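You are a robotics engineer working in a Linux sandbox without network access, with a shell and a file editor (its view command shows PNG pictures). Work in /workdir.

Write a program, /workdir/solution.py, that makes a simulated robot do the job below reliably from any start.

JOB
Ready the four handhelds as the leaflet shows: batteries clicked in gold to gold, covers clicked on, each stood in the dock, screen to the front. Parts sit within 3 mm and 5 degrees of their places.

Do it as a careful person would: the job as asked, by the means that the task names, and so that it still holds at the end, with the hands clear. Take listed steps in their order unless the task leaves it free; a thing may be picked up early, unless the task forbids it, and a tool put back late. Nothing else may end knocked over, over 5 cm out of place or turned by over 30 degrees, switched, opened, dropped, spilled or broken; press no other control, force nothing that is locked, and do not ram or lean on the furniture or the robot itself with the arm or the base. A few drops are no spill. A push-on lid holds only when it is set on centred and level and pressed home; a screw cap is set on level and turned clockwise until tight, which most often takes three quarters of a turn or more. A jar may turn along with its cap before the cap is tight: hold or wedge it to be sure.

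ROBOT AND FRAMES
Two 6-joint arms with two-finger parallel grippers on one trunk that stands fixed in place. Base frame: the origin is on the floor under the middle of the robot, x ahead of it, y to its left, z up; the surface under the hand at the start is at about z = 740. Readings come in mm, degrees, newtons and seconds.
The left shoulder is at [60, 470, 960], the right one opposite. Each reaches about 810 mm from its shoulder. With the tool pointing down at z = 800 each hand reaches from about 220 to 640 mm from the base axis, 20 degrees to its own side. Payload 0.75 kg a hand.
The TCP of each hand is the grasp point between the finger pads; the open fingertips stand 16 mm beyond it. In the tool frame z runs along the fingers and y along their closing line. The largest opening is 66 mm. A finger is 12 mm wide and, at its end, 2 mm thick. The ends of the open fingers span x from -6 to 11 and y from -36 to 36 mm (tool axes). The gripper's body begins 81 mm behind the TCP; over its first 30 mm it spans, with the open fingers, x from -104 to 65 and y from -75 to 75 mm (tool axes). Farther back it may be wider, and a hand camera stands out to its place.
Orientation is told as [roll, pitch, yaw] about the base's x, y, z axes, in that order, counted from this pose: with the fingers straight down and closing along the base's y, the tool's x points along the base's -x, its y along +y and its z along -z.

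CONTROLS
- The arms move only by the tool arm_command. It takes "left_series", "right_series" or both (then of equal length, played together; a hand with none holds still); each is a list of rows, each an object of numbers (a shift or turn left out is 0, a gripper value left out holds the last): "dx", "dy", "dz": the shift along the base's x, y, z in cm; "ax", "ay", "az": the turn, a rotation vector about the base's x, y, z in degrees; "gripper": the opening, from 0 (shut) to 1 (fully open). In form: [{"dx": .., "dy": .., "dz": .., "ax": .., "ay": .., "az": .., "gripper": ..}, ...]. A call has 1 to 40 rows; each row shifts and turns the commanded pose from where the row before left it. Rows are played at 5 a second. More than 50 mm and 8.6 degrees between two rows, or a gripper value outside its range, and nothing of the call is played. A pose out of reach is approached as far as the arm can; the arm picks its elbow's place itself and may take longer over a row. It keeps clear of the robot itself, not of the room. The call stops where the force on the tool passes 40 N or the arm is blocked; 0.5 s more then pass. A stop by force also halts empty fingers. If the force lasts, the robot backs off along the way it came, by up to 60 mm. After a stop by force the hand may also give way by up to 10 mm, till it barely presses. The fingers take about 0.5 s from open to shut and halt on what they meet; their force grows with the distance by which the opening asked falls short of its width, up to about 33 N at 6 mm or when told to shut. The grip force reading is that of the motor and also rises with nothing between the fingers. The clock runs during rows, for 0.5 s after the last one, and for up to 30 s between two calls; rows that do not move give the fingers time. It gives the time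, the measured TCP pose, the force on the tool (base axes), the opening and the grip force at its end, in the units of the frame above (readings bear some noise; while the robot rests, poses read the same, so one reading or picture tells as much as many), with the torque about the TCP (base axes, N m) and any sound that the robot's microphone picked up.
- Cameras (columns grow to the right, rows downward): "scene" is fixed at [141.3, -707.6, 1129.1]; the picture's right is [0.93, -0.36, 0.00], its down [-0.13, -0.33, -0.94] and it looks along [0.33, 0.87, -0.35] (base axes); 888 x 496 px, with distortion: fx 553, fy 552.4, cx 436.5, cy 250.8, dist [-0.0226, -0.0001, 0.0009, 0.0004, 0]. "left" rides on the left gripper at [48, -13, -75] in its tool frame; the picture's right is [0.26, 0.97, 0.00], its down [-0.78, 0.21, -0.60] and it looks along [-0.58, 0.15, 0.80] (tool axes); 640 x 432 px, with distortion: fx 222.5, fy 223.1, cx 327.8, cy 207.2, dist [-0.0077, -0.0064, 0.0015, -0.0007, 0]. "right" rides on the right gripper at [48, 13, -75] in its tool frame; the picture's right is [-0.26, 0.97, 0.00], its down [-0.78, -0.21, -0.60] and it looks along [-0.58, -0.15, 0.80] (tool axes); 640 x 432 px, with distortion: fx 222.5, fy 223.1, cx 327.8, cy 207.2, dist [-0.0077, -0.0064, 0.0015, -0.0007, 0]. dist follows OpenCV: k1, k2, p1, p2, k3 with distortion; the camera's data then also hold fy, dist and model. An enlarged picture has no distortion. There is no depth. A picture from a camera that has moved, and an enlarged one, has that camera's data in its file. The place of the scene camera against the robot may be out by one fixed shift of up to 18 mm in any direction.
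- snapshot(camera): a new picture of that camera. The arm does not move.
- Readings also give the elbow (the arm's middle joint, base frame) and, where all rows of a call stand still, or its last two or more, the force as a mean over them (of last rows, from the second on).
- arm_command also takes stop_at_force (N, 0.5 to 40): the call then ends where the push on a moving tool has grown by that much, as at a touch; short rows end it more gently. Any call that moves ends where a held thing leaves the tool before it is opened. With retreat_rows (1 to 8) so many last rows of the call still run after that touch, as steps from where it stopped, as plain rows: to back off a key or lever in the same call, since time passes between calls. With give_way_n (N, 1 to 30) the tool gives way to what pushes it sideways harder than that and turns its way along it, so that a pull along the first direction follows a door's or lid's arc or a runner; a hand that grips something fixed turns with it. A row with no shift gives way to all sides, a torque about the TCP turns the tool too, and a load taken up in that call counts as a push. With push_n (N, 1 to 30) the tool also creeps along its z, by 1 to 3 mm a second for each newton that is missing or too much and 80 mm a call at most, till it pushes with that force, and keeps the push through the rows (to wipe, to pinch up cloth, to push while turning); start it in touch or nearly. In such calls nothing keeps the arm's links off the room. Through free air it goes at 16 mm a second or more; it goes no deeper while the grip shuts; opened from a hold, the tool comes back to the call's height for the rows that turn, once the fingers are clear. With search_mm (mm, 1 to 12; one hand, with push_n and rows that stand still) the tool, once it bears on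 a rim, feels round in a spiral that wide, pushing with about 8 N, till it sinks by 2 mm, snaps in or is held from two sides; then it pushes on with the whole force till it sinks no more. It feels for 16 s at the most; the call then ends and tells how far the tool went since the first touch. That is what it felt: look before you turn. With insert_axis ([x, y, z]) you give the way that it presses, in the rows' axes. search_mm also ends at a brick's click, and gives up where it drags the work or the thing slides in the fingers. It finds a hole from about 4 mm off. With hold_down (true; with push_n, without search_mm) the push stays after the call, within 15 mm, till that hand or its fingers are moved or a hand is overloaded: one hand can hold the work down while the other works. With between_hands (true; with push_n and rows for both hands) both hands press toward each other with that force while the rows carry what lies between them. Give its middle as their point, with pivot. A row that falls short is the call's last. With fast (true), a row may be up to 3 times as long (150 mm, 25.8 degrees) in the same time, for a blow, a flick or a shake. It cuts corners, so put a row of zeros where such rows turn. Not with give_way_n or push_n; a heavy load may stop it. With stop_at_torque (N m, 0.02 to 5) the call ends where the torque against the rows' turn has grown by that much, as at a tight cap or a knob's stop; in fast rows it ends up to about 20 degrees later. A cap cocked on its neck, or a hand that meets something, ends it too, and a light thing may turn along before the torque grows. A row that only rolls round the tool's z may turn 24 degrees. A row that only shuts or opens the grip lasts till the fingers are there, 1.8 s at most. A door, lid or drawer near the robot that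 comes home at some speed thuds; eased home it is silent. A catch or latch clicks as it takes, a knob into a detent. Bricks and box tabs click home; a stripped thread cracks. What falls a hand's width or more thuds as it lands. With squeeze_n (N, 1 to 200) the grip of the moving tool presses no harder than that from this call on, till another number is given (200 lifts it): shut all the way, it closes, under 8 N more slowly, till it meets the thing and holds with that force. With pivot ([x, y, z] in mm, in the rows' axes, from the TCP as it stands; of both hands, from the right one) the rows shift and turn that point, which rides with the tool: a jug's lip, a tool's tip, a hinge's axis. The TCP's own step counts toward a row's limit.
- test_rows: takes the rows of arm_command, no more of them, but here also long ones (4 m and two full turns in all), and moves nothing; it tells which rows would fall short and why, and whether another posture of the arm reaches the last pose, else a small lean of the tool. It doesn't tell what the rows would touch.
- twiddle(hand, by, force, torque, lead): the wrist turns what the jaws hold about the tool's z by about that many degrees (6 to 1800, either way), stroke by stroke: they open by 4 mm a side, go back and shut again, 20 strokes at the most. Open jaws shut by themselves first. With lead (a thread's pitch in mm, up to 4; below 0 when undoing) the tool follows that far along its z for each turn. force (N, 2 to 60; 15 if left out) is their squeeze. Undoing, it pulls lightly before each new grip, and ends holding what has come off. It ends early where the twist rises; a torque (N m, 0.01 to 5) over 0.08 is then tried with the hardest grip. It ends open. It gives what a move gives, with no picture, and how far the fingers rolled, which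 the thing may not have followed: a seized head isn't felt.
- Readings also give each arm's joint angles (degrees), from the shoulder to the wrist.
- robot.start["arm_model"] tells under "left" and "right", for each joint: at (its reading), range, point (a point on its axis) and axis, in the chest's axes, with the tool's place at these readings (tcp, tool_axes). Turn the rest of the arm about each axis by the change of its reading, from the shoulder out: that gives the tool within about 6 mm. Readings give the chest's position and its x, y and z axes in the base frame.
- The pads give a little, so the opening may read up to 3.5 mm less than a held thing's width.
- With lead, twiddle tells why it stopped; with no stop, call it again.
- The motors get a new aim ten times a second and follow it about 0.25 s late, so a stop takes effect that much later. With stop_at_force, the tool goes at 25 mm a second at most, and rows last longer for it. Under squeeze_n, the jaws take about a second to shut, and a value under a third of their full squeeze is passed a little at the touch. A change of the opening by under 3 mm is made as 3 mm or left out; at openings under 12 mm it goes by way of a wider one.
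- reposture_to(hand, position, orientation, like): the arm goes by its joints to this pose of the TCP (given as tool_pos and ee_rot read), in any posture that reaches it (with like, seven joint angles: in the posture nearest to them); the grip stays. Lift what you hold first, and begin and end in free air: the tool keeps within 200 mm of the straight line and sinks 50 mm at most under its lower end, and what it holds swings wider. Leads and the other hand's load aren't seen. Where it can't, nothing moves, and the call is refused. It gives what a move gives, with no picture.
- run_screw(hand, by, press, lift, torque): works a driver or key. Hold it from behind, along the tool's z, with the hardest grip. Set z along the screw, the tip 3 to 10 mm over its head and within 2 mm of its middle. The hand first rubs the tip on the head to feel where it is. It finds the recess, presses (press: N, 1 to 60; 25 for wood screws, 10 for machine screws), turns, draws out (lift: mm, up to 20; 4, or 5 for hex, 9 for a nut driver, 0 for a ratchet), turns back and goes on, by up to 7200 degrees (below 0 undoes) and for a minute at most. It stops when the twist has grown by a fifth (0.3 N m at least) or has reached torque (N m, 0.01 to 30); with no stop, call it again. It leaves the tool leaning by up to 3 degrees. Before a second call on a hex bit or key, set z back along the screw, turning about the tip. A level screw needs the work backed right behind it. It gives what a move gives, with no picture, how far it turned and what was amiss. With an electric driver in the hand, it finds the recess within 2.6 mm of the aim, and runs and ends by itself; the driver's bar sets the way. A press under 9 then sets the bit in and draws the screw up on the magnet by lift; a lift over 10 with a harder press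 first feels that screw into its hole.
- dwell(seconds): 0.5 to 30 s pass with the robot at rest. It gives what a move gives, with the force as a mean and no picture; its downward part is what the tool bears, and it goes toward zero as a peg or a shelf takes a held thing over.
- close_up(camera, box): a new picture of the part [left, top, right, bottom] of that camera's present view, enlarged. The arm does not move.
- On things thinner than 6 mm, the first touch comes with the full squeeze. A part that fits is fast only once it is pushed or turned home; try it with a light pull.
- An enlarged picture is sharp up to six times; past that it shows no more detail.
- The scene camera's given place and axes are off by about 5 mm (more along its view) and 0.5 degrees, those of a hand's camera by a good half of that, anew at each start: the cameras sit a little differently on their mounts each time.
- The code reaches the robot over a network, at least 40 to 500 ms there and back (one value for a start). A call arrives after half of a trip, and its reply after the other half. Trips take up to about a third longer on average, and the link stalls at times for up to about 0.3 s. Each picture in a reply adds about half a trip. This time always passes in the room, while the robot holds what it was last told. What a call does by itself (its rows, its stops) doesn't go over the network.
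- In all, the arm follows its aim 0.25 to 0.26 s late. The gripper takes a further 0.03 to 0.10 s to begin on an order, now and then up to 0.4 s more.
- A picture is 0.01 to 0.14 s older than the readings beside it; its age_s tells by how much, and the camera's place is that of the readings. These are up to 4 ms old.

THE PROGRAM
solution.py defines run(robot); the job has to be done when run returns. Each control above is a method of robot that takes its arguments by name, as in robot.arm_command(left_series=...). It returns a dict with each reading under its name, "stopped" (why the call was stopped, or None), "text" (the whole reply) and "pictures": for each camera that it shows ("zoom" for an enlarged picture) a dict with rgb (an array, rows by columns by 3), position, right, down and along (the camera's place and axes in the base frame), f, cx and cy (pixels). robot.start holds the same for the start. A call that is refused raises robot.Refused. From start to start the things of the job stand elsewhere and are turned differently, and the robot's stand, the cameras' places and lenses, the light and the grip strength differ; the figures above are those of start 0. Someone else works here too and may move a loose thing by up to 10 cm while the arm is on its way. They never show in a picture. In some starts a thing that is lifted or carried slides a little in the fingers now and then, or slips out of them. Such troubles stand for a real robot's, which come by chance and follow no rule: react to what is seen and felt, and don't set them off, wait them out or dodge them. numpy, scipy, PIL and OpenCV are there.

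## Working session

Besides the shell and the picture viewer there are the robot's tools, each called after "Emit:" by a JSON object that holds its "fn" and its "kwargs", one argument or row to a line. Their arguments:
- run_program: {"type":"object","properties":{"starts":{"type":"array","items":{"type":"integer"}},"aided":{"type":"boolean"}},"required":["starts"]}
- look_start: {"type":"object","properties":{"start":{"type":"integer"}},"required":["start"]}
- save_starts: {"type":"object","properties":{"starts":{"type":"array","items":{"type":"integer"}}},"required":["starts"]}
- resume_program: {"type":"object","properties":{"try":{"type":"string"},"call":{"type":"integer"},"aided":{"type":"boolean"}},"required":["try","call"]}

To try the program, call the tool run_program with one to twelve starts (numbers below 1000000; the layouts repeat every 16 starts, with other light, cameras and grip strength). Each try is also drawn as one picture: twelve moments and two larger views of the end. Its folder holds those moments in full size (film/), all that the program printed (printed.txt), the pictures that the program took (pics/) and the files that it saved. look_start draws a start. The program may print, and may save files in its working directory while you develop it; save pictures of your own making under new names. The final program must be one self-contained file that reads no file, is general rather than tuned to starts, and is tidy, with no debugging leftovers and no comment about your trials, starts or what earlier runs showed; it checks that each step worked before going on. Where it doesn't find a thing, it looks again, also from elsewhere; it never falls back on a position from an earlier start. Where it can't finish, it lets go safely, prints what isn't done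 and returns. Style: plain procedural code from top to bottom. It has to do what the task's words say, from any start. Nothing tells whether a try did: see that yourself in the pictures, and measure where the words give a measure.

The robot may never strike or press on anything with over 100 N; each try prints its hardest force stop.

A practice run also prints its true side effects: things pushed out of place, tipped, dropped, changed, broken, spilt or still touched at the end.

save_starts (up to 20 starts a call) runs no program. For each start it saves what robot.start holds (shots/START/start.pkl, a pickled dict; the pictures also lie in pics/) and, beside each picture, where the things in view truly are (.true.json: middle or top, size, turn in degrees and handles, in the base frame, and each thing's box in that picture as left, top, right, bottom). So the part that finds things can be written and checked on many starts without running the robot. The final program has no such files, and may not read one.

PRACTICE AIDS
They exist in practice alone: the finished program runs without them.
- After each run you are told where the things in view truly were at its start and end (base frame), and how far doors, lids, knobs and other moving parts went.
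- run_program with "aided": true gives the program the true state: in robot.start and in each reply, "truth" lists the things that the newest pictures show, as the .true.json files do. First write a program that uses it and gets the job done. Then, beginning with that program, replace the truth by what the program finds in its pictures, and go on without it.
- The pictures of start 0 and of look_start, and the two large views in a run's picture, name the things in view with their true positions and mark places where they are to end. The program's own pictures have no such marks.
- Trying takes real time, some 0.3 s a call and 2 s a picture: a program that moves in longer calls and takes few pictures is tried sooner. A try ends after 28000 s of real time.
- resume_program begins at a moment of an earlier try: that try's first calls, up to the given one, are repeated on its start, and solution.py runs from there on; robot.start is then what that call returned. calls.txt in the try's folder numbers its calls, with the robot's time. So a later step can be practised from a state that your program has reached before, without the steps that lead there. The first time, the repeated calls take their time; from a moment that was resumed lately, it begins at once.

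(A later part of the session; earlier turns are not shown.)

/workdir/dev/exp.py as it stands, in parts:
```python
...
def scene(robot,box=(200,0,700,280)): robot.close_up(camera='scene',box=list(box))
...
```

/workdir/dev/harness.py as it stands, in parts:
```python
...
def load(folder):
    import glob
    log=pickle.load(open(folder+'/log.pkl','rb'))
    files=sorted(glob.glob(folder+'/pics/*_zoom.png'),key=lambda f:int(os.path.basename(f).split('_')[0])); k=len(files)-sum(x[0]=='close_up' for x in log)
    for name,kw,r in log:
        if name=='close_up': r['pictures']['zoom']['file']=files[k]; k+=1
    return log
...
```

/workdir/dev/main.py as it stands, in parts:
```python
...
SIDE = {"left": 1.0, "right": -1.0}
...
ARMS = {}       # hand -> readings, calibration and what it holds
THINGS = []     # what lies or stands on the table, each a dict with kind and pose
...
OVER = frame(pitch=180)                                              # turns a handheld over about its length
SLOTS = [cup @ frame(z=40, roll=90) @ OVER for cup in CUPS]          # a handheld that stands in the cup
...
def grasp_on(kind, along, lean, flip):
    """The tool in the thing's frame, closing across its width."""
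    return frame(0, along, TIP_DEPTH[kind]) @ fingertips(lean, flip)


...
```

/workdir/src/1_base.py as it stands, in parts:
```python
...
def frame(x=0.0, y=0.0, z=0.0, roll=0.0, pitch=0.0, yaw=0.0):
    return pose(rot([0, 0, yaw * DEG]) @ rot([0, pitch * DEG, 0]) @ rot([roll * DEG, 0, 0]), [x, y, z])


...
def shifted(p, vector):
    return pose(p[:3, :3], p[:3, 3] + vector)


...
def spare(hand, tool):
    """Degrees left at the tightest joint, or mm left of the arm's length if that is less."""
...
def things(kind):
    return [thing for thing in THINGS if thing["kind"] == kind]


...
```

```bash
cd /workdir && cat dev/harness.py dev/wrap_full.py dev/build.py dev/seg.sh dev/p5.py dev/g7.py dev/p2.py; ls runs | tail -30; ls shots
```

```text
"""development harness: logs calls, checkpoints state"""
import sys,pickle,copy,time,os,traceback
sys.path.insert(0,'/workdir/dev')
import numpy as np, cv2
import main as M
np.set_printoptions(precision=1,suppress=True,linewidth=220)
class Logged:
    def __init__(s,robot,n=0):
        s.robot=robot; s.start=robot.start; s.Refused=robot.Refused; s.log=[('start',{},strip(robot.start))]; s.n=n; s.truth=robot.start.get('truth'); s.last=robot.start; s.truths=[]
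    def __getattr__(s,name):
        def call(**kw):
            r=getattr(s.robot,name)(**kw); s.n+=1; s.log.append((name,kw,dict(strip(r),aims={h:a.get('aim') for h,a in M.ARMS.items()})))
            if r.get('truth'): s.truth=r['truth']; s.truths.append((s.n,s.truth))
            if 'left_tool_pos' in r: s.last=r
            extra=[l for l in r['text'].split('\n') if not l.startswith(('stops so far','stopped in','time','left_','right_','chest','left joints','right joints'))]
            if name!='close_up' and (extra or r.get('stopped')): print('   >>',s.n,r.get('stopped'),extra)
            return r
        return call
    def save(s): pickle.dump(s.log,open('log.pkl','wb'))
def strip(r):
    r=dict(r); r['pictures']={k:{a:b for a,b in p.items() if a!='rgb'} for k,p in (r.get('pictures') or {}).items()}; return r
def load(folder):
    import glob
    log=pickle.load(open(folder+'/log.pkl','rb'))
    files=sorted(glob.glob(folder+'/pics/*_zoom.png'),key=lambda f:int(os.path.basename(f).split('_')[0])); k=len(files)-sum(x[0]=='close_up' for x in log)
    for name,kw,r in log:
        if name=='close_up': r['pictures']['zoom']['file']=files[k]; k+=1
    return log
def with_rgb(p): return dict(p,rgb=cv2.imread(p['file'])[...,::-1])
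def draw(view,thing,at,img,col=(0,255,0),boxes=None,scale=1):
    model,own=M.model_of(thing)
    i,p,o=M.facing_edges(view,model,at,(boxes or [])+[(at@a,s) for a,s in own]); px=M.project(view,p)
    for (u,v),f in zip(px,M.lookup(view['free'],px)):
        if f: cv2.circle(img,(int(((u+.5)*scale-.5)*8),int(((v+.5)*scale-.5)*8)),8,col,-1,cv2.LINE_AA,3)
def rpy(T):
    from scipy.spatial.transform import Rotation
    return Rotation.from_matrix(T[:3,:3]).as_euler('xyz',degrees=True)
def show(T): return '%s %s'%(T[:3,3],rpy(T))

# ---- tracing
OUT=None; ROBOT=None; FITS=[]
def say(*a):
    import builtins; builtins.print(*a,file=OUT,flush=True)
    if str(a[0]).startswith('Looking'): MISHAPS.append('%d:%s'%(ROBOT.n,a[0][30:]))
MISHAPS=[]
def true_of(thing):
    NAME={'handheld':'handheld','battery':'battery','cover':'battery cover','dock':'charging dock'}
    c=[x for n,tr in ROBOT.truths[::-1][:14] for x in tr if x['name']==NAME[thing['kind']] and np.linalg.norm(np.array(x['centre'])-thing['pose'][:3,3])<40][:1]
    if not c: return ''
    c=min(c,key=lambda x:np.linalg.norm(np.array(x['centre'])-thing['pose'][:3,3])); return 'true %s yaw %s tilt %s'%(c['centre'],c['yaw'],c['tilt'])
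def trace(robot):
    global OUT,ROBOT
    OUT=open('trace.txt','w'); ROBOT=robot; M.print=say; globals()['print']=say
    see0=M.see; look0=M.look
    def look(robot,hand,box):
        v=look0(robot,hand,box); v['n']=sum(x[0]=='close_up' for x in robot.log)-1; v['call']=robot.n; return v
    M.look=look
    def see(view,thing,spread,*a,**k):
        g=thing['pose']; last=[]; loc0=M.locate
        snap=copy.deepcopy((M.ARMS,M.THINGS,thing))
        def loc(*a,**k): f=loc0(*a,**k); last.append(f); return f
        M.locate=loc
        try: ok=see0(view,thing,spread,*a,**k)
        finally: M.locate=loc0
        last=[max(last[i:i+3],key=lambda f:(f['merit'],f['count'])) for i in range(0,len(last),3)]
        d=M.inv(g)@last[-1]['pose']
        say('  see #%d'%view['call'],thing['kind'],thing['parts'],' '.join('%d/%.2f'%(f['count'],f['share']) for f in last),'moved',show(d),'at',show(thing['pose']),true_of(thing))
        FITS.append(dict(view={k:v for k,v in view.items() if k not in('image','free','sightings')},snap=snap,spread=spread,pose=last[-1]['pose'],ok=ok)); return ok
    M.see=see
    app0=M.approach
    def app(robot,hand,goal,back,gaps,*a,**k):
        r=app0(robot,hand,goal,back,gaps,*a,**k); say('  approach @%d'%robot.n,gaps,r,M.difference(M.tool_now(hand),M.shifted(goal,back*gaps))/np.repeat([1,M.DEG],3),'F',M.ARMS[hand]['force']); LAST[0]=goal; return r
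    M.approach=app
    LAST=[np.eye(4)]; press0=M.press
    def press(robot,hand,back,force):
        press0(robot,hand,back,force); say('  press @%d'%robot.n,force,M.tool_now(hand)[:3,3]-LAST[0][:3,3],'F',M.ARMS[hand]['force'],M.ARMS[hand]['clicked'])
    M.press=press
    find0=M.find_things
    def find(*a):
        t0=time.process_time(); find0(*a); say('found in %.0fs'%(time.process_time()-t0),[M.lacking(k) for k in M.COUNT])
        for t in M.THINGS: say('   ',t['kind'],t['parts'],t['slot'],bool(t['on']),show(t['pose']),true_of(t))
    M.find_things=find
    st0=M.stands_at
    def st(h,place):
        r=st0(h,place); say('  stands',r,show(M.inv(M.things('dock')[0]['pose']@place)@h['pose'])); return r
    M.stands_at=st
    for name in ('move_part','move_handheld','pick','fit_part','drag','hand_over','dock','withdraw','survey','set_down'):
        if hasattr(M,name): wrap(name)
def wrap(name):
    f=getattr(M,name)
    def g(robot,*a,**k):
        say('%s @%d t=%.0f'%(name,robot.n,robot.last['time']),*[x if isinstance(x,str) else x['kind']+str(x['pose'][:3,3]) if isinstance(x,dict) else show(x) if np.shape(x)==(4,4) else '' for x in a])
        if name in('move_part','move_handheld','withdraw','drag'): pickle.dump((M.ARMS,M.THINGS),open('state%d.pkl'%robot.n,'wb'))
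        return f(robot,*a,**k)
    setattr(M,name,g)
def restore(robot,folder,n):
    A,T=pickle.load(open('/workdir/%s/state%d.pkl'%(folder,n),'rb')); M.ARMS.update(A); M.THINGS[:]=T; robot.n=n
    if 'left_tool_pos' not in robot.last: robot.last=dict(robot.last,time=0)
def finish(robot):
    robot.save(); pickle.dump(FITS,open('fits.pkl','wb'))
def restore_fit(robot,folder,call):
    F=[f for f in pickle.load(open('/workdir/runs/%s/fits.pkl'%folder,'rb')) if f['view']['call']==call][-1]
    A,T,thing=F['snap']; M.ARMS.update(A); M.THINGS[:]=T; thing['pose']=F['pose']; robot.n=call
    if 'left_tool_pos' not in robot.last: robot.last=dict(robot.last,time=0)
import sys; sys.path.insert(0,'/workdir/dev')
from harness import *
import harness as H
def run(robot):
    robot=Logged(robot); trace(robot)
    try: M.run(robot); print('docked',len(M.docked()),'calls',robot.n,'mishaps',H.MISHAPS)
    except Exception: say(traceback.format_exc()); print('failed',robot.n)
    finally: finish(robot)
import glob
src=''.join(open(f).read() for f in sorted(glob.glob('/workdir/src/[0-9]_*.py'))).rstrip()+'\n'
open('/workdir/dev/main.py','w').write(src); print(len(src.split('\n')),'lines')
#!/bin/bash
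# seg.sh folder from to [width]
python3 - "$@" <<'P'
import sys,re
f,a,b=sys.argv[1],int(sys.argv[2]),int(sys.argv[3]); w=int(sys.argv[4]) if len(sys.argv)>4 else 190
n=0
for l in open('/workdir/runs/'+f+'/trace.txt'):
    m=re.search(r'(?:[@#]|>> )(\d+)',l)
    if m: n=int(m.group(1))
    if a<=n<=b and "None ['stops so far" not in l:
        l=re.sub(r' +',' ',l.rstrip()).replace("['battery', 'cover']",'BC').replace("['battery']",'B').replace('[ ','[').replace(' ]',']').replace('.0,',',').replace('.0]',']').replace('handheld','hh')
        print(l[:w])
P
from p2 import *
for s in range(16):
    setup(s); D=M.things('dock')[0]['pose']; h=M.things('handheld')[0]
    row=[]
    for k in range(4):
        at=D@M.SLOTS[k]
        row.append(max(M.spare(hand,at@g) for hand in M.SIDE for g,_ in M.DOCKING))
    print(s,D[:2,3].round(),round(M.heading(D)),np.round(row))
for s,k in ((12,3),(12,2),(13,1)):
    setup(s); D=M.things('dock')[0]['pose']; h=M.things('handheld')[0]; at=D@M.SLOTS[k]; print(s,at[:3,3])
    for hand in M.SIDE:
      for along in (30,48,60):
        out=[]
        for lean in (10,0,-10,-20,-30,-40):
            g=M.OVER@M.grasp_on('handheld',along,lean,True)
            pts=M.apply(at@g,M.hand_points(66))
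            out.append('%+d: %.0f/%.0f(%.0f)'%(lean,M.spare(hand,at@g),M.spare(hand,M.shifted(at@g,at[:3,1]*70)),M.clearance(pts[-len(M.BODY):],M.obstacles(h))))
        print('  ',hand,along,*out)
from harness import *
import glob
def walls(at):
    return [(at@cup@M.frame(yaw=turn)@M.frame(0,3.2-depth/2,-height/2),np.array([width,6.4,height])) for cup in M.CUPS for turn,width,depth,height in M.WALLS]
def dense(width):
    s=np.array([M.finger_sections(width,side) for side in (-1,1)])
    return np.reshape([s[:,:-1]+k*np.diff(s,axis=1) for k in np.linspace(0,1,20)],(-1,3))
if __name__=='__main__':
  W=walls(M.frame()); P=dense(42)
  for folder,n in (('032_start12',None),('032_start13',529)):
    f=sorted(glob.glob('/workdir/runs/%s/state5*.pkl'%folder))[-1] if n is None else '/workdir/runs/%s/state%d.pkl'%(folder,n)
    A,T=pickle.load(open(f,'rb')); M.ARMS.update(A); M.THINGS[:]=T; D=M.things('dock')[0]['pose']; print(folder,f[-12:])
    for flip,sg in ((False,1),(True,-1),(False,-1),(True,1)):
        for lean in (20,30,40,50):
            base=M.fingertips(sg*lean,flip)
            if base[1,2]<0: continue
            best=max(((d,y) for d in range(0,25) for y in range(-8,12) if M.gap_between(M.apply(M.CUPS[1]@M.frame(44,y,-d)@base,P),W)>0.8),default=None)
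            tools=[D@M.CUPS[k]@M.frame(44,best[1],-best[0])@base for k in range(3)]
            print('  flip',flip,'lean',sg*lean,'depth,y',best,[[round(M.spare(h,t)) for t in tools] for h in M.SIDE])
from harness import *
LL=pickle.load(open('/workdir/dev/layouts.pkl','rb'))
KIND={'handheld':'handheld','battery':'battery','battery cover':'cover','charging dock':'dock'}
def setup(s):
    M.start_arms(pickle.load(open('/workdir/shots/0/start.pkl','rb'))); M.THINGS.clear(); M.PULLS.clear()
    for t in LL[s]:
        if t['name'] in KIND:
            th=M.new_thing(KIND[t['name']],None); th['pose']=M.flat(th,M.frame(*t['centre'],yaw=t['yaw'])); M.THINGS.append(th)
def lean(g): return np.degrees(np.arcsin(g[2,0]))
def play(out):
    while len(out)<40:
        step,a=M.next_move()
        if not step: break
        if step is M.drag:
            out.append('drag-%s-%s%s'%(a[1]['kind'],a[0],a[3][:2].round())); a[1]['pose']=M.shifted(a[1]['pose'],a[3])
            if a[1]['kind']=='dock': M.PULLS.append(a[3])
        elif step is M.move_part:
            hand,g,part,hh,place=a
            seat=abs(place[0,0])>.5
            out.append('%s%s%+.0f'%(hand[0].upper(),'' if seat else '*',lean(g)))
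            if seat: hh['parts'].append(part['kind']); M.forget(part)
            else: part['pose']=hh['pose']@place; part['on']=hh
        else:
            hand,g,g2,hh,t=a
            try:
                if g2 is not None: M.plan_meeting(hand,g,g2,hh)
            except M.Mishap as e: out.append('STUCK '+str(e)); return
            if isinstance(t,int): out.append('%s%+.0f%s>%d'%(hand[0].upper(),lean(g),'' if g2 is None else 'h%+.0f'%lean(g2),t)); hh['slot']=t; hh['pose']=M.things('dock')[0]['pose']@M.SLOTS[t]@M.LEAN
            else: out.append('%s*%s'%(hand[0].upper(),t[:2,3].round())); hh['pose']=t
    out.append('DONE' if len(M.docked())==4 else 'STUCK')
if __name__=='__main__':
  for s in map(int,sys.argv[1:]):
    setup(s); out=[]; t0=time.time(); play(out); print(s,*out,'%.0fs'%(time.time()-t0),flush=True)
020_start9
021_start1
021_start4
021_start5
021_start9
022_start0
023_start4
024_start5
025_start4
025_start5
026_start8
027_start2
027_start4
027_start5
027_start7
028_start1
028_start11
028_start14
028_start15
028_start3
028_start6
029_start1
030_start1
031_start1
032_start0
032_start10
032_start12
032_start13
032_start8
032_start9
0
1
10
11
12
13
14
15
2
3
4
5
6
7
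8
9
```

```bash
cd /workdir && python3 dev/build.py && cp dev/main.py /workdir/dev/main_032.py && ls shots/12 shots/12/pics; cd dev && python3 p5.py 2>&1 | head -40; python3 - <<'P'
import pickle
LL=pickle.load(open('/workdir/dev/layouts.pkl','rb'))
for s in range(16):
    print(s,[ (t['name'][:6],[round(c) for c in t['centre']],round(t['yaw'])) for t in LL[s] if t['name'] in ('charging dock','leaflet') or 'leaf' in t['name']])
print(set(t['name'] for s in range(16) for t in LL[s]))
P
```

```text
1567 lines
shots/12:
pics
start.pkl

shots/12/pics:
000_left.json
000_left.png
000_left.true.json
000_right.json
000_right.png
000_right.true.json
000_scene.json
000_scene.png
000_scene.true.json
0 [588. 170.] 107 [10. 20. 32. 42.]
1 [492. -13.] -98 [33. 29. 28. 40.]
2 [557.  74.] -105 [20. 28. 25. 19.]
3 [534.  -3.] -93 [33. 24. 23. 34.]
4 [507.  63.] -77 [42. 32. 20. 28.]
5 [560.   0.] -86 [33. 19. 22. 30.]
6 [544.  43.] -103 [31. 26. 22. 27.]
7 [536.   6.] -103 [30. 27. 16. 34.]
8 [475.  -6.] -95 [38. 31. 30. 40.]
9 [513. -15.] -83 [36. 21. 30. 33.]
10 [517. -97.] -84 [23. 30. 33. 35.]
11 [539.   2.] -103 [29. 26. 17. 34.]
12 [643. 102.] -102 [19. 21. 16. -1.]
13 [593. -52.] -94 [22.  5. 23. 32.]
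14 [485.  69.] -91 [38. 35. 27. 32.]
15 [490. -78.] -86 [30. 29. 37. 39.]
12 [627.6 -29.7 838.4]
   left 30 +10: -5/-1(6) +0: -2/-0(27) -10: -1/-5(44) -20: -7/-21(66) -30: -22/-42(90) -40: -45/-68(115)
   left 48 +10: -4/-1(23) +0: -1/-2(45) -10: -1/-10(62) -20: -7/-26(84) -30: -26/-49(108) -40: -50/-75(133)
   left 60 +10: -3/-2(35) +0: -0/-5(57) -10: -1/-13(74) -20: -10/-30(96) -30: -30/-53(120) -40: -54/-80(144)
   right 30 +10: -17/-11(6) +0: -14/-9(27) -10: -10/-16(44) -20: -14/-26(66) -30: -26/-41(90) -40: -41/-60(115)
   right 48 +10: -15/-9(23) +0: -12/-12(45) -10: -9/-19(62) -20: -16/-31(84) -30: -29/-47(108) -40: -45/-66(133)
   right 60 +10: -14/-10(35) +0: -11/-14(57) -10: -10/-22(74) -20: -18/-34(96) -30: -31/-50(120) -40: -48/-70(144)
12 [645.9  56.4 838.4]
   left 30 +10: 8/14(6) +0: 12/17(28) -10: 15/18(46) -20: 15/17(66) -30: 13/4(90) -40: 0/-24(115)
   left 48 +10: 10/16(24) +0: 14/18(46) -10: 16/19(64) -20: 16/16(84) -30: 13/-5(108) -40: -5/-31(133)
   left 60 +10: 11/16(36) +0: 15/19(58) -10: 17/19(76) -20: 16/16(96) -30: 12/-8(120) -40: -9/-36(144)
   right 30 +10: -87/-87(6) +0: -85/-89(28) -10: -87/-94(46) -20: -93/-104(66) -30: -103/-118(90) -40: -117/-134(115)
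   right 48 +10: -86/-88(24) +0: -85/-91(46) -10: -88/-98(64) -20: -95/-108(84) -30: -106/-122(108) -40: -121/-139(133)
   right 60 +10: -86/-89(36) +0: -86/-93(58) -10: -89/-100(76) -20: -97/-111(96) -30: -109/-126(120) -40: -124/-143(144)
13 [608.4  -9.  838.4]
   left 30 +10: -2/3(6) +0: 2/6(27) -10: 4/5(45) -20: 2/-7(66) -30: -8/-27(90) -40: -28/-50(115)
   left 48 +10: -1/4(23) +0: 3/6(45) -10: 5/2(63) -20: 2/-13(84) -30: -12/-33(108) -40: -33/-57(133)
   left 60 +10: 0/5(35) +0: 4/6(57) -10: 5/-5(75) -20: 1/-17(96) -30: -15/-37(120) -40: -37/-62(144)
   right 30 +10: -6/0(6) +0: -1/2(27) -10: 1/0(45) -20: -1/-11(66) -30: -11/-28(90) -40: -29/-49(115)
   right 48 +10: -4/1(23) +0: 0/2(45) -10: 2/-5(63) -20: -4/-16(84) -30: -14/-34(108) -40: -33/-55(133)
   right 60 +10: -3/1(35) +0: 1/2(57) -10: 2/-5(75) -20: -5/-19(96) -30: -17/-38(120) -40: -36/-59(144)
0 [('chargi', [588, 170, 771], 107)]
1 [('chargi', [492, -13, 771], -98), ('leafle', [731, 87, 873], -78)]
2 [('chargi', [557, 74, 771], -105)]
3 [('chargi', [534, -3, 771], -93)]
4 [('chargi', [507, 63, 771], -77), ('leafle', [764, 101, 873], -87)]
5 [('chargi', [560, 0, 771], -86)]
6 [('chargi', [544, 43, 771], -103)]
7 [('chargi', [536, 6, 771], -103)]
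8 [('chargi', [475, -6, 771], -95), ('leafle', [704, 92, 873], -84)]
9 [('chargi', [513, -15, 771], -83)]
10 [('chargi', [517, -97, 771], -84), ('leafle', [756, -180, 873], -94)]
11 [('chargi', [539, 2, 771], -103)]
12 [('chargi', [643, 102, 771], -102)]
13 [('chargi', [593, -52, 771], -94)]
14 [('chargi', [485, 69, 771], -91), ('leafle', [699, 21, 873], -97)]
15 [('chargi', [490, -78, 771], -86), ('leafle', [709, -68, 873], -88)]
{'handheld', 'leaflet', 'charging dock', 'battery cover', 'battery'}
```

```bash
cd /workdir && python3 - <<'P'
import cv2,numpy as np,glob
ims=[cv2.imread(glob.glob('shots/%d/pics/*scene.png'%s)[0]) for s in (0,12,13,5)]
cv2.imwrite('dev/v.png',np.vstack([np.hstack(ims[:2]),np.hstack(ims[2:])]))
P
```

```text
(no output)
```

View /workdir/dev/v.png

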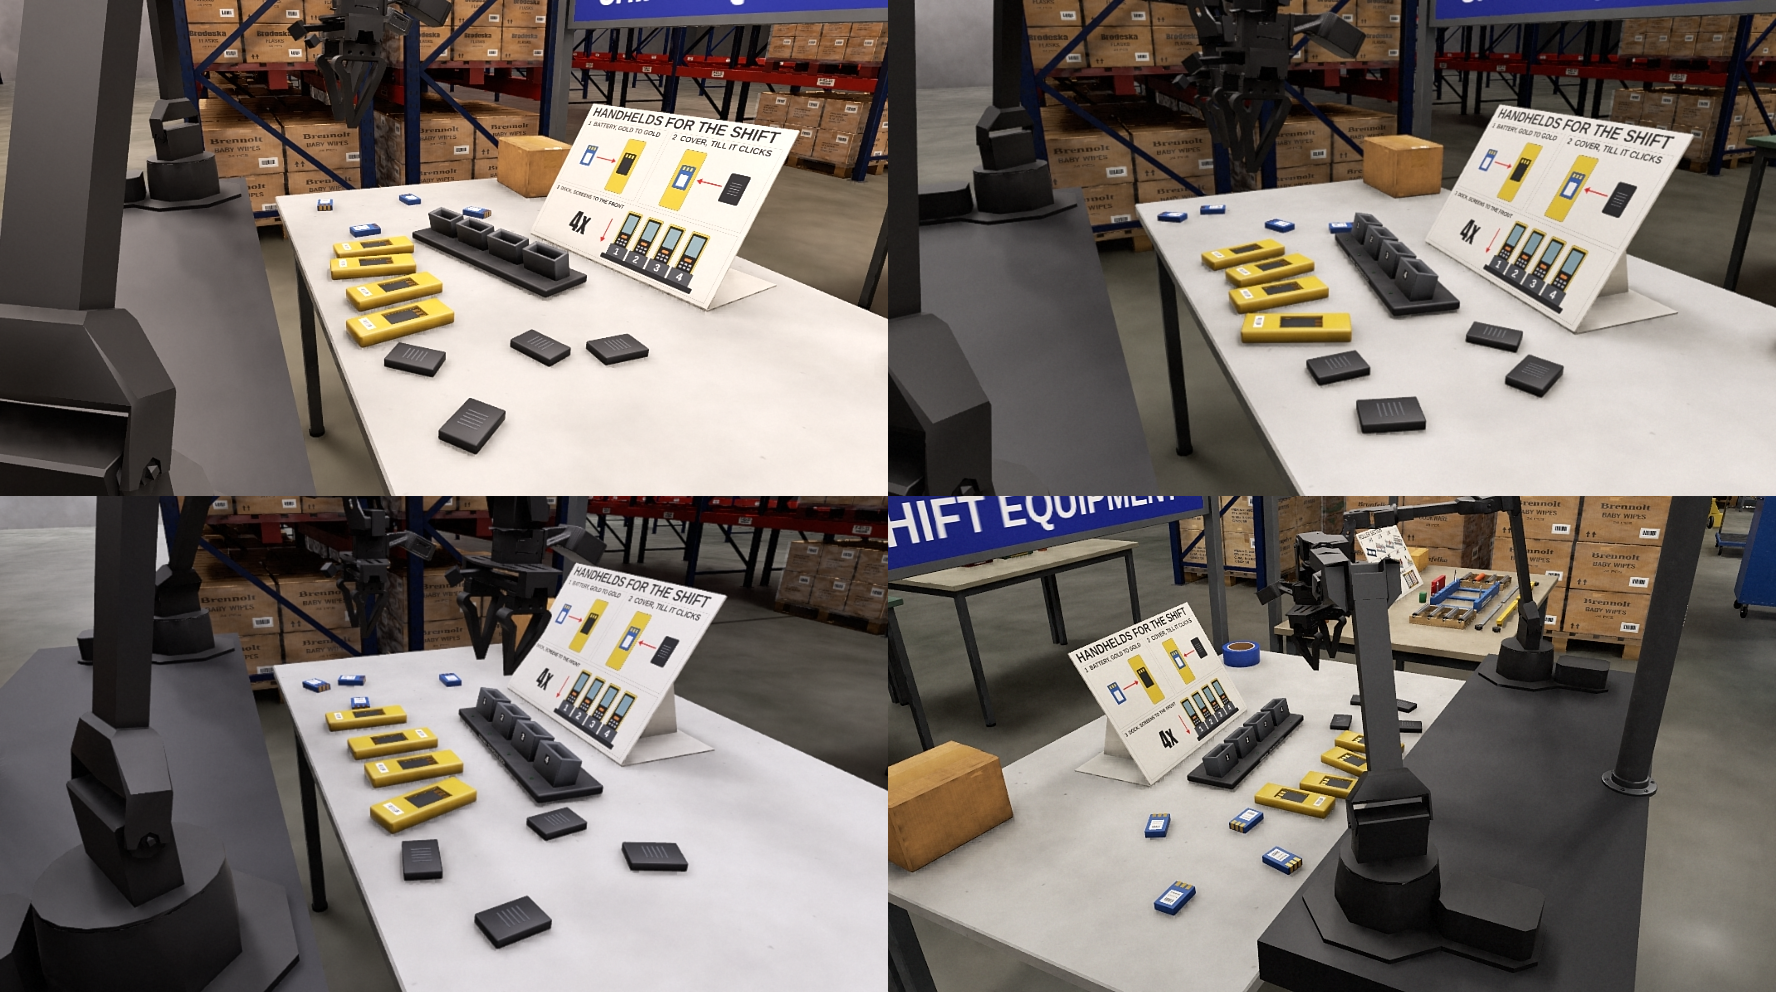

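```bash
cd /workdir && cp -r src dev/src_032 && ls runs/032_start12/*.pkl runs/032_start13/*.pkl runs/032_start0/*.pkl | xargs -n1 basename | tr '\n' ' '; grep -n "move_handheld\|^drag\|^survey\|^withdraw" runs/032_start12/trace.txt | cut -c1-120 | head -30;  grep -n "move_handheld\|^drag\|^survey\|^withdraw" runs/032_start13/trace.txt | cut -c1-120 | head -12; cat dev/sub.py; cat dev/v1.py; cat dev/s1.py
cat > dev/g8.py <<'P'
from harness import *
import glob
for folder,n,k in (('032_start12',538,3),('032_start13',529,1)):
    A,T=pickle.load(open('/workdir/runs/%s/state%d.pkl'%(folder,n),'rb')); M.ARMS.update(A); M.THINGS[:]=T; D=M.things('dock')[0]['pose']
    at=D@M.SLOTS[k]; print(folder,at[:3,3],[ (t['slot']) for t in M.things('handheld')])
    for hand,s in M.SIDE.items():
        for skew in (0,7,13,-7,-13):
            out=[]
            for lean in (0,-10,-20):
                g=M.OVER@M.frame(pitch=skew)@M.frame(z=-abs(skew)/4)@M.grasp_on('handheld',48,lean,True)
                out.append('%+d: %.0f/%.0f'%(lean,M.spare(hand,at@g),M.spare(hand,M.shifted(at@g,at[:3,1]*70))))
            print('  ',hand,skew,*out)
P
cd dev && python3 g8.py
```

```text
fits.pkl log.pkl state1000.pkl state1003.pkl state1006.pkl state1057.pkl state1075.pkl state1108.pkl state1112.pkl state1144.pkl state1148.pkl state1180.pkl state1184.pkl state1216.pkl state1220.pkl state1252.pkl state1262.pkl state1295.pkl state131.pkl state1312.pkl state1345.pkl state1362.pkl state190.pkl state248.pkl state291.pkl state328.pkl state34.pkl state370.pkl state408.pkl state449.pkl state486.pkl state530.pkl state566.pkl state585.pkl state631.pkl state650.pkl state695.pkl state714.pkl state759.pkl state808.pkl state855.pkl state916.pkl state92.pkl state964.pkl fits.pkl log.pkl state1010.pkl state1014.pkl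 state1046.pkl state1050.pkl state1082.pkl state1086.pkl state1119.pkl state1123.pkl state1156.pkl state1160.pkl state1193.pkl state1197.pkl state1229.pkl state1233.pkl state135.pkl state177.pkl state220.pkl state264.pkl state300.pkl state34.pkl state345.pkl state385.pkl state429.pkl state456.pkl state493.pkl state538.pkl state607.pkl state636.pkl state640.pkl state672.pkl state704.pkl state708.pkl state740.pkl state744.pkl state777.pkl state781.pkl state814.pkl state833.pkl state866.pkl state870.pkl state902.pkl state906.pkl state938.pkl state94.pkl state942.pkl state974.pkl state978.pkl fits.pkl log.pkl state117.pkl state153.pkl state212.pkl state251.pkl state293.pkl state34.pkl state352.pkl state391.pkl state450.pkl state486.pkl state529.pkl state551.pkl state595.pkl state641.pkl state664.pkl state707.pkl state74.pkl state772.pkl state836.pkl state868.pkl 1:survey @0 t=0
179:drag @429 t=553 right cover[ 651.  -187.   746.2] [-7.7  4.4 19.2] [180. -36. -30.] 
217:move_handheld @538 t=696 right [ 0.  -5.2 11.1] [180. -12.  90.] [  0.  45. -11.] [-0.  0. 90.] handheld[418.9 -52.6
244:move_handheld @607 t=796 left [ 0. -3. 11.] [180.   0.  90.]  handheld[443.2 270.4 748.8] [295.   0. 750.] [ 0.  0. 
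255:move_handheld @636 t=850 right [ 0. -3. 11.] [180.   0.  90.] [  0.  45. -11.] [-0.  0. 90.] handheld[294.3   1.9 75
259:withdraw @640 t=859
260:survey @641 t=863
267:move_handheld @672 t=911 left [ 0.  3. 11.] [-180.    0.  -90.]  handheld[464.3 166.4 750. ] [295.   0. 750.] [   0.
278:move_handheld @704 t=981 right [ 0.  3. 11.] [-180.    0.  -90.] [  0.  45. -11.] [-0.  0. 90.] handheld[296.4  -3.9
282:withdraw @708 t=991
283:survey @709 t=997
290:move_handheld @740 t=1045 left [ 0.   0.6 12.6] [-180.   12.  -90.]  handheld[414.6  85.2 777.4] [295. -25. 750.] [ 
294:withdraw @744 t=1084
295:survey @746 t=1090
302:move_handheld @777 t=1137 left [ 0.  -0.6 12.6] [180.  12.  90.]  handheld[408.8  69.7 793.9] [330.   0. 750.] [ 0. 
306:withdraw @781 t=1167
307:survey @783 t=1173
314:move_handheld @814 t=1220 left [ 0.  -0.6 12.6] [180.  12.  90.]  handheld[408.2  69.6 794.5] [330.   0. 750.] [ 0. 
321:withdraw @833 t=1267
322:survey @835 t=1272
329:move_handheld @866 t=1319 left [  0.  45. -11.] [-0.  0. 90.]  handheld[396.8  41.1 782.1] 
333:withdraw @870 t=1359
334:survey @871 t=1363
341:move_handheld @902 t=1411 left [  0.  45. -11.] [-0.  0. 90.]  handheld[397.1  40.9 782.4] 
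345:withdraw @906 t=1432
346:survey @907 t=1436
353:move_handheld @938 t=1484 left [  0.  45. -11.] [-0.  0. 90.]  handheld[396.8  40.9 782.4] 
357:withdraw @942 t=1504
358:survey @943 t=1509
365:move_handheld @974 t=1556 left [  0.  45. -11.] [-0.  0. 90.]  handheld[396.8  40.8 782.5] 
1:survey @0 t=0
226:drag @529 t=577 right dock[592.6 -51.7 749. ] [  3.3 -46.7  23.3] [180. -20. 120.] 
231:move_handheld @551 t=609 left [ 0.  3. 11.] [-180.    0.  -90.] [  0.  45. -11.] [-0.  0. 90.] handheld[376.5 165.  
248:withdraw @595 t=676
252:survey @609 t=695
259:drag @641 t=745 right dock[594.1 -53.7 749. ] [  3.3 -46.7  23.3] [180. -20. 120.] 
264:move_handheld @664 t=799 right [  0.  45. -11.] [-0.  0. 90.]  handheld[ 373.9 -303.   762.5] 
285:move_handheld @707 t=839 right [ 0.  3. 11.] [-180.    0.  -90.] [  0.   47.  -12.3] [ -0. -10.  90.] handheld[ 373.
312:move_handheld @772 t=919 left [ 0.   5.2 11.1] [-180.  -12.  -90.] [  0.   47.  -12.3] [ -0. -10.  90.] handheld[391
339:withdraw @836 t=992
340:survey @837 t=1004
347:withdraw @868 t=1047
def sub(f,a,b):
    f='/workdir/'+f; s=open(f).read(); assert s.count(a)==1,(f,a,s.count(a)); open(f,'w').write(s.replace(a,b))
"""v1.py folder call[:kind] ... : overlays of fits"""
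from harness import *
def get(folder,call,kind=None):
    log=load(folder); F=pickle.load(open(folder+'/fits.pkl','rb'))
    pics=[x[2]['pictures']['zoom'] for x in log if x[0]=='close_up']
    out=[]
    for f in F:
        if f['view']['call']==call and (kind is None or f['snap'][2]['kind']==kind):
            A,T,thing=copy.deepcopy(f['snap']); M.ARMS.clear(); M.ARMS.update(A); M.THINGS[:]=T
            p=with_rgb(pics[f['view']['n']]); v=M.make_view(f['view']['hand'],p); out.append((f,v,thing,p))
    return out
if __name__=='__main__':
    folder='/workdir/runs/'+sys.argv[1]; ims=[]
    for a in sys.argv[2:]:
        fs=get(folder,int(a)); img=np.ascontiguousarray(fs[0][3]['rgb'][...,::-1]); 
        img=np.clip((img/255.)**0.7*255,0,255).astype(np.uint8)
        for f,v,thing,p in fs:
            others=[b for o in M.THINGS if M.distance(o['pose'],thing['pose'])>8 for b in M.boxes_of(o)]
            draw(v,thing,thing['pose'],img,(0,0,255),others); draw(v,thing,f['pose'],img,(0,255,0),others)
        cv2.putText(img,a,(5,20),0,.7,(255,255,255),2); ims.append(cv2.resize(img,(720,int(720*img.shape[0]/img.shape[1]))))
    h=max(i.shape[0] for i in ims); ims=[np.pad(i,((0,h-i.shape[0]),(0,0),(0,0))) for i in ims]
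    if len(ims)%2 and len(ims)>1: ims.append(ims[0]*0)
    cv2.imwrite('/workdir/dev/v.png',np.vstack([np.hstack(ims[i:i+2]) for i in range(0,len(ims),2)]))
from harness import *
import glob
def each(folders,pick):
    for folder in folders:
        log=load(folder); F=pickle.load(open(folder+'/fits.pkl','rb'))
        pics=[x[2]['pictures']['zoom'] for x in log if x[0]=='close_up']
        for f in F:
            if pick(f):
                A,T,thing=copy.deepcopy(f['snap']); M.ARMS.clear(); M.ARMS.update(A); M.THINGS[:]=T
                yield folder,f,M.make_view(f['view']['hand'],with_rgb(pics[f['view']['n']])),thing
if __name__=='__main__':
    rng=np.random.default_rng(1)
    FS=(1,0.5,1.6,0.25,2.5)
    for name,pick in (('afar',lambda f:f['spread'][0]==7 and f['spread'][2]==7),('table',lambda f:f['spread'][0]==5 and f['view']['call']%3==0),('dock',lambda f:f['snap'][2]['kind']=='dock' and f['view']['call']%2==0)):
        res=[];t0=time.time()
        for folder,f,v,thing in each(sorted(glob.glob('/workdir/runs/028_*')),pick):
            g0=M.flat(thing,thing['pose']) if thing['kind']=='dock' else thing['pose']
            ref=max((M.locate(v,thing,g0,f['spread']*k) for k in FS),key=lambda x:x['merit'])
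            if not ref['good']: continue
            for _ in range(4 if name=='afar' else 2):
                d=rng.normal(size=6)*f['spread']*0.55
                g=ref['pose']@M.nudged(M.frame(),d); thing['pose']=g
                fits=[M.locate(v,thing,g,f['spread']*k) for k in FS]
                res.append([(x['good'],x['share'],x['merit'],M.distance(x['pose'],ref['pose'])) for x in fits])
        R=np.array(res,float); print(name,len(R),'%.0fs'%(time.time()-t0))
        def tally(label,ch):
            S=np.array([r[c] for r,c in zip(R,ch)]); print('  ',label,'fail',int((S[:,0]==0).sum()),'wrong>2',int(((S[:,0]>0)&(S[:,3]>2)).sum()),'wrong>4',int(((S[:,0]>0)&(S[:,3]>4)).sum()))
        tally('now',[0 if r[0,0] else 4 for r in R])
        for k in (2,3,5): tally('best of %d'%k,[r[:k,2].argmax() for r in R])
        tally('until .8',[next((i for i in range(5) if r[i,0] and r[i,1]>.8),r[:,2].argmax()) for r in R])
032_start12 [637.3 -35.2 838.4] [None, None, None, None]
   left 0 +0: -11/-16 -10: -11/-27 -20: -25/-44
   left 7 +0: -23/-34 -10: -29/-45 -20: -42/-61
   left 13 +0: -40/-52 -10: -46/-61 -20: -58/-76
   left -7 +0: -2/-5 -10: -5/-15 -20: -13/-33
   left -13 +0: 1/1 -10: 1/-8 -20: -7/-27
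   right 0 +0: -12/-12 -10: -8/-19 -20: -16/-31
   right 7 +0: 1/5 -10: 3/2 -20: 1/-11
   right 13 +0: 7/11 -10: 9/12 -20: 9/4
   right -7 +0: -29/-36 -10: -32/-43 -20: -39/-53
   right -13 +0: -51/-57 -10: -54/-63 -20: -59/-73
032_start13 [608.   -8.7 838.4] [None, None, None, None]
   left 0 +0: 3/5 -10: 4/-4 -20: -0/-16
   left 7 +0: -12/-12 -10: -8/-21 -20: -18/-35
   left 13 +0: -22/-32 -10: -27/-40 -20: -36/-53
   left -7 +0: 8/12 -10: 10/11 -20: 9/-4
   left -13 +0: 11/15 -10: 13/15 -20: 12/10
   right 0 +0: -1/1 -10: 0/-5 -20: -5/-18
   right 7 +0: 6/10 -10: 8/10 -20: 8/-5
   right 13 +0: 10/15 -10: 12/16 -20: 12/12
   right -7 +0: -12/-20 -10: -16/-28 -20: -24/-40
   right -13 +0: -33/-40 -10: -37/-48 -20: -44/-59
```

```bash
cd /workdir && grep -h "^  see" runs/028_*/trace.txt runs/032_start{8,9,10,13}/trace.txt | grep -E "[0-9]+/[0-9.]+ [0-9]+/[0-9.]+ moved" | sed 's/  */ /g' | cut -c1-170 | head -40; echo; dev/seg.sh 032_start0 484 700 170 | grep -v "^ *\(hh\|dock\)" | head -90
```

```text
 see #519 handheld ['battery', 'cover'] 179/0.52 117/0.41 moved [ -3.8 2.9 -37. ] [10.8 -4.9 -2.2] at [327.9 -0.4 917.9] [74.7 -0.3 0.1] true [326.0, 2.0, 917.0] yaw 1.0 
 see #206 cover [] 0/0.00 0/0.00 moved [14.1 6.6 -4. ] [ 2.6 -0.1 0.4] at [ 474.7 -254.5 747.1] [-0. 0.1 99.8] true [490.0, -271.0, 746.0] yaw -79.0 tilt 0
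 see #732 handheld ['battery', 'cover'] 188/0.55 185/0.54 moved [ 3.2 -3.8 2.6] [0.2 2. 0.2] at [388.7 -49.4 904.5] [73.7 1.1 15.4] true [388.0, -43.0, 905.0] yaw 16.0 ti
 see #116 battery [] 0/0.00 22/0.18 moved [-18. -15.7 -2.1] [-0.1 -0. -0.6] at [305.3 394.1 747. ] [ 0. 0. 138.8] true [303.0, 390.0, 747.0] yaw 138.0 tilt 0
 see #948 handheld ['battery', 'cover'] 159/0.46 293/0.86 moved [ 4.5 0.5 -5. ] [-1.2 -0.2 0.7] at [321.8 -6.1 915.5] [ 73.6 -0.4 179.7] true [323.0, -6.0, 915.0] yaw 180
 see #293 cover [] 0/0.00 12/0.09 moved [38.7 -7.2 2.8] [-0. -0.4 1. ] at [ 506.6 -439.8 746.2] [ 0. 0. 94.2] true [518.0, -429.0, 746.0] yaw -85.0 tilt 0
 see #44 battery [] 0/0.00 0/0.00 moved [-15.2 3.8 6.2] [-2.4 -1.7 -6.7] at [428.9 176. 747.1] [ 0.1 0.1 -137.9] true [433.0, 176.0, 747.0] yaw -137.0 tilt 0
 see #595 dock [] 75/0.42 85/0.49 moved [-21.2 1.2 0.6] [ 0.2 0.2 -0.1] at [ 587.8 -101.2 750.8] [ 0.9 0.1 -94.2] 

move_part @486 t=651 left [0. -4.9 12.6] [180. -10. 90.] cover[356.9 -31.1 779.1] hh[373.9 75.2 750.3] [0. 6. 16.3] [0. 0. 0.]
pick @486 t=651 left cover[356.9 -31.1 779.1] [0. -4.9 12.6] [180. -10. 90.]
 see #490 cover [] 156/1.00 moved [1.7 -3.6 0.6] [0.8 -0.3 0.] at [354.7 -27.8 779.6] [0.9 -0.1 -170.8] true [355, -29, 766] yaw 99.0 tilt 0
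 approach @496 22 True [-0.3 0.2 -2.7 -0. -0.2 -0.3] F [1.6 -2. 3.]
 see #497 cover [] 150/1.00 moved [-0.1 -0.2 -0.2] [-0.1 -0. 0.1] at [354.7 -27.6 779.4] [0.8 -0.1 -170.7] true [355, -29, 766] yaw 99.0 tilt 0
 approach @501 0 True [-2. 3.1 -3.1 0.9 0.5 -0.1] F [-5.7 9.6 1.8]
 see #504 cover [] 136/1.00 moved [3. -0.2 -0.6] [-0.3 0.2 -0.1] at [350.3 -24.2 804.2] [-0.5 -0.2 -170.7] true [355, -29, 766] yaw 99.0 tilt 0
fit_part @505 t=685 left cover[376.9 74.7 803.9] hh[373.9 75.2 750.3] [0. 6. 16.3] [0. 0. 0.]
 see #506 cover [] 137/1.00 moved [1.5 -0.4 0.3] [-0.4 0.5 -0.3] at [376.7 73.1 804.2] [-0.5 0.5 -81.9] true [375, 74, 804] yaw 98.0 tilt 1
 see #506 hh B 65/1.00 moved [0.3 0.1 -0.] [0.3 0. 0.] at [374.1 74.9 750.3] [0.2 -0.1 -81.8] true [372, 76, 750] yaw -82.0 tilt 0
 approach @513 21.0 True [-0.3 0.8 -1.2 0.3 0.1 0.1] F [-0.9 1.4 2.2]
 see #514 cover [] 136/1.00 moved [1.8 -0. -0.1] [-0. -0.1 0.] at [379.9 74.9 786.3] [0.2 0. -81.7] true [378, 76, 787] yaw 98.0 tilt 1
 see #514 hh B 84/1.00 moved [-0.2 -0. -0.] [0.1 -0. -0.] at [374. 75.1 750.2] [0.3 -0.1 -81.8] true [372, 76, 750] yaw -82.0 tilt 0
 approach @517 11.0 True [-0.2 -0.1 -0. -0.1 0.2 -0.1] F [0.5 -1.5 2.9]
 press @524 9 [-0.2 0.9 0.1] F [-0.9 1.6 12.5] False
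 >> 526 None ['heard: snap']
 press @526 32 [-0.6 1.5 -0.8] F [-0.9 -0.6 19.4] True
 see #530 hh BC 302/1.00 moved [0.7 -0.5 -0.] [-0.2 -0.1 -0.2] at [373.6 74.3 750.2] [0.1 -0.2 -82.] true [371, 75, 750] yaw -82.0 tilt 0
move_hh @530 t=709 left [-0. 48.9 13.2] [180. 20. 90.] hh[370.8 193.7 750.3]
pick @530 t=709 left hh[370.8 193.7 750.3] [-0. 48.9 13.2] [180. 20. 90.]
 see #533 hh BC 269/0.96 moved [2.1 -0.5 0.4] [0.3 -0.2 -0.1] at [370. 191.7 750.7] [0.2 0. -97.9] true [368, 191, 750] yaw -98.0 tilt 0
 approach @538 22 True [-0.3 0.8 0.5 0.1 0.3 -0.2] F [-4.5 3. 2.4]
 see #539 hh BC 260/0.98 moved [-0. -0.3 -0.2] [-0.3 -0. 0.] at [369.7 191.7 750.5] [-0.1 0. -97.9] true [368, 191, 750] yaw -98.0 tilt 0
 approach @543 0 True [-0.3 -0.4 0.9 -0.1 -0. 0.2] F [-0.6 0.7 2.2]
 see #546 hh BC 212/0.91 moved [0.7 -1.1 0.] [-0.4 0.7 -0.9] at [366. 193.5 776.2] [-1.4 1. -99.2] true [364, 193, 776] yaw -99.0 tilt 1
 see #548 hh BC 172/0.74 moved [2.5 -0.1 -0.5] [-0.1 -0.9 0.3] at [554.5 203.2 911.1] [98.4 -0.8 -72.7] true [552, 203, 910] yaw -73.0 tilt 99
 see #548 dock [] 163/0.61 moved [0.7 -0.4 -0.7] [-1. 0.1 0.2] at [592.1 170.7 748.3] [-1. 0.1 107.6] true [588, 170, 771] yaw 107.0 tilt 0
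 approach @552 46 True [-2.4 1.8 0.5 0.6 0.5 0.] F [-5.5 4.8 -0.1]
 see #553 hh BC 164/0.70 moved [1.5 -0.2 -0.1] [-0. -0.3 0.] at [555.6 207. 882.8] [100.2 0.6 -72.7] true [554, 207, 882] yaw -73.0 tilt 100
 see #553 dock [] 142/0.61 moved [0. 0. -0.6] [0. 0.1 0.1] at [592.1 170.7 747.7] [-1. 0.2 107.7] true [588, 170, 771] yaw 107.0 tilt 0
 approach @560 2 True [0.1 0.3 0.8 0.2 0.2 0.1] F [-7.2 7.1 3.2]
 press @561 6 [-0.1 0.2 2.7] F [-10.8 7.1 5.8] False
 see #562 hh BC 137/0.66 moved [1.6 -0.1 -2.2] [2.3 0. -0.4] at [569.4 208.8 840.1] [103.1 0.5 -72.1] true [564, 208, 839] yaw -72.0 tilt 100
 see #562 dock [] 84/0.50 104/0.62 moved [-0. 0.2 0.2] [-0.3 0.2 -0.1] at [591.9 170.6 747.8] [-1.3 0.4 107.6] true [588, 170, 771] yaw 107.0 tilt 0
 stands True [1.4 2.5 -3.5] [2.3 0.2 -0.9]
 see #566 dock [] 80/0.62 moved [0.6 1.5 0.3] [1. -0.3 -0.1] at [590.3 170.7 748.1] [-0.3 0.1 107.5] true [588, 170, 771] yaw 107.0 tilt 0
 see #566 hh BC 160/0.72 moved [1.2 3. -0.6] [-0.9 -0.5 -0.4] at [562.4 206.8 839.] [105.4 0.1 -72.7] true [560, 207, 838] yaw -73.0 tilt 105
 stands True [1.3 2.4 -0.2] [0.1 -0.3 -0.1]
move_hh @566 t=751 left [0. 47. 12.3] [180. 10. 90.] hh[373.6 74.3 750.2]
pick @566 t=751 left hh[373.6 74.3 750.2] [0. 47. 12.3] [180. 10. 90.]
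 see #569 hh BC 291/0.93 moved [-0.8 -0.3 0.] [0.2 0.1 -0.] at [373.3 75. 750.3] [0.3 -0.2 -82.] true [371, 75, 750] yaw -82.0 tilt 0
 approach @574 22 True [-1.1 1.6 0.6 0.1 0.2 -0.2] F [-3.1 2.9 2.9]
 see #575 hh BC 245/0.91 moved [-0.2 -0.1 -0.2] [0. 0.1 -0.] at [373.2 75.2 750.] [0.3 -0. -82.1] true [371, 75, 750] yaw -82.0 tilt 0
 approach @580 0 True [2.2 -1. -0.2 -0.4 -0.5 0.2] F [-2.8 4.1 2.6]
 see #583 hh BC 216/0.87 moved [1.6 -0.6 0.1] [-0.5 0.1 -1.] at [368.8 78.2 771.2] [-1.2 1.6 -83.3] true [367, 79, 771] yaw -83.0 tilt 2
 see #585 hh BC 182/0.73 moved [2.3 -0.6 -0.1] [-0.3 -0.7 0.1] at [524.5 285.7 898.2] [98.4 0.9 -72.9] true [522, 286, 898] yaw -73.0 tilt 98
 see #585 dock [] 88/0.48 88/0.46 moved [-0.1 3.2 -0.3] [-1.5 0.3 -0.2] at [590.3 170.7 748.1] [-0.3 0.1 107.5] true [588, 170, 771] yaw 107.0 tilt 0
Looking the table over again: the dock is not where it was.
withdraw @585 t=778
set_down @586 t=780 left
 approach @593 2 True [-0.7 0.8 0. 0.3 0.3 -0.] F [-5.5 5.8 0.3]
 press @597 6 [0.4 -1.1 -1.3] F [1. -0.8 8.8] False
survey @600 t=799
found in 20s [0, 0, 0, 0]
move_hh @631 t=854 left [0. 47. 12.3] [180. 10. 90.] hh[376.8 72.9 750.]
pick @631 t=854 left hh[376.8 72.9 750.] [0. 47. 12.3] [180. 10. 90.]
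 see #635 hh BC 287/0.91 moved [0.1 -0.8 0.4] [0.3 -0.1 -0.1] at [376. 72.7 750.4] [0.3 -0.1 -82.3] true [374, 73, 750] yaw -82.0 tilt 0
 approach @640 22 True [-2.1 3. -2.4 0.6 0.5 -0.2] F [-8.4 9.3 0.8]
 see #641 hh BC 247/0.92 moved [-0. -0.1 -0.4] [-0. 0.1 -0.] at [375.9 72.7 750.1] [0.3 -0. -82.3] true [374, 73, 750] yaw -82.0 tilt 0
 approach @645 0 True [-1.8 1.7 -0.8 0.3 0.5 0.2] F [-7.9 7.5 1.4]
 see #648 hh BC 208/0.83 moved [0.7 -0.4 0.6] [-0.6 0.1 -0.2] at [371.7 77.2 772.6] [-1.2 1.5 -82.8] true [370, 77, 772] yaw -83.0 tilt 2
 see #650 hh BC 164/0.64 156/0.62 moved [2.8 0.7 -0.1] [-0.3 -0.7 0.1] at [526.9 286.8 899.8] [98.3 0.7 -72.5] true [526, 285, 900] yaw -73.0 tilt 98
Looking the table over again: the hh is not where it was.
withdraw @650 t=906
set_down @651 t=908 left
 approach @658 2 True [-2.9 2.3 -1.6 0.6 0.8 -0.4] F [-7. 7.7 0.2]
 press @661 6 [-0.8 0.5 -0.2] F [-3.3 3.2 7.7] False
survey @664 t=926
found in 20s [0, 0, 0, 0]
move_hh @695 t=982 left [0. 47. 12.3] [180. 10. 90.] hh[376.1 72.2 750.]
pick @695 t=982 left hh[376.1 72.2 750.] [0. 47. 12.3] [180. 10. 90.]
 see #699 hh BC 291/0.93 moved [0.3 -0.9 0.4] [0.3 -0.2 -0.2] at [375.3 71.8 750.4] [0.3 -0.2 -82.6] true [373, 72, 750] yaw -82.0 tilt 0
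```

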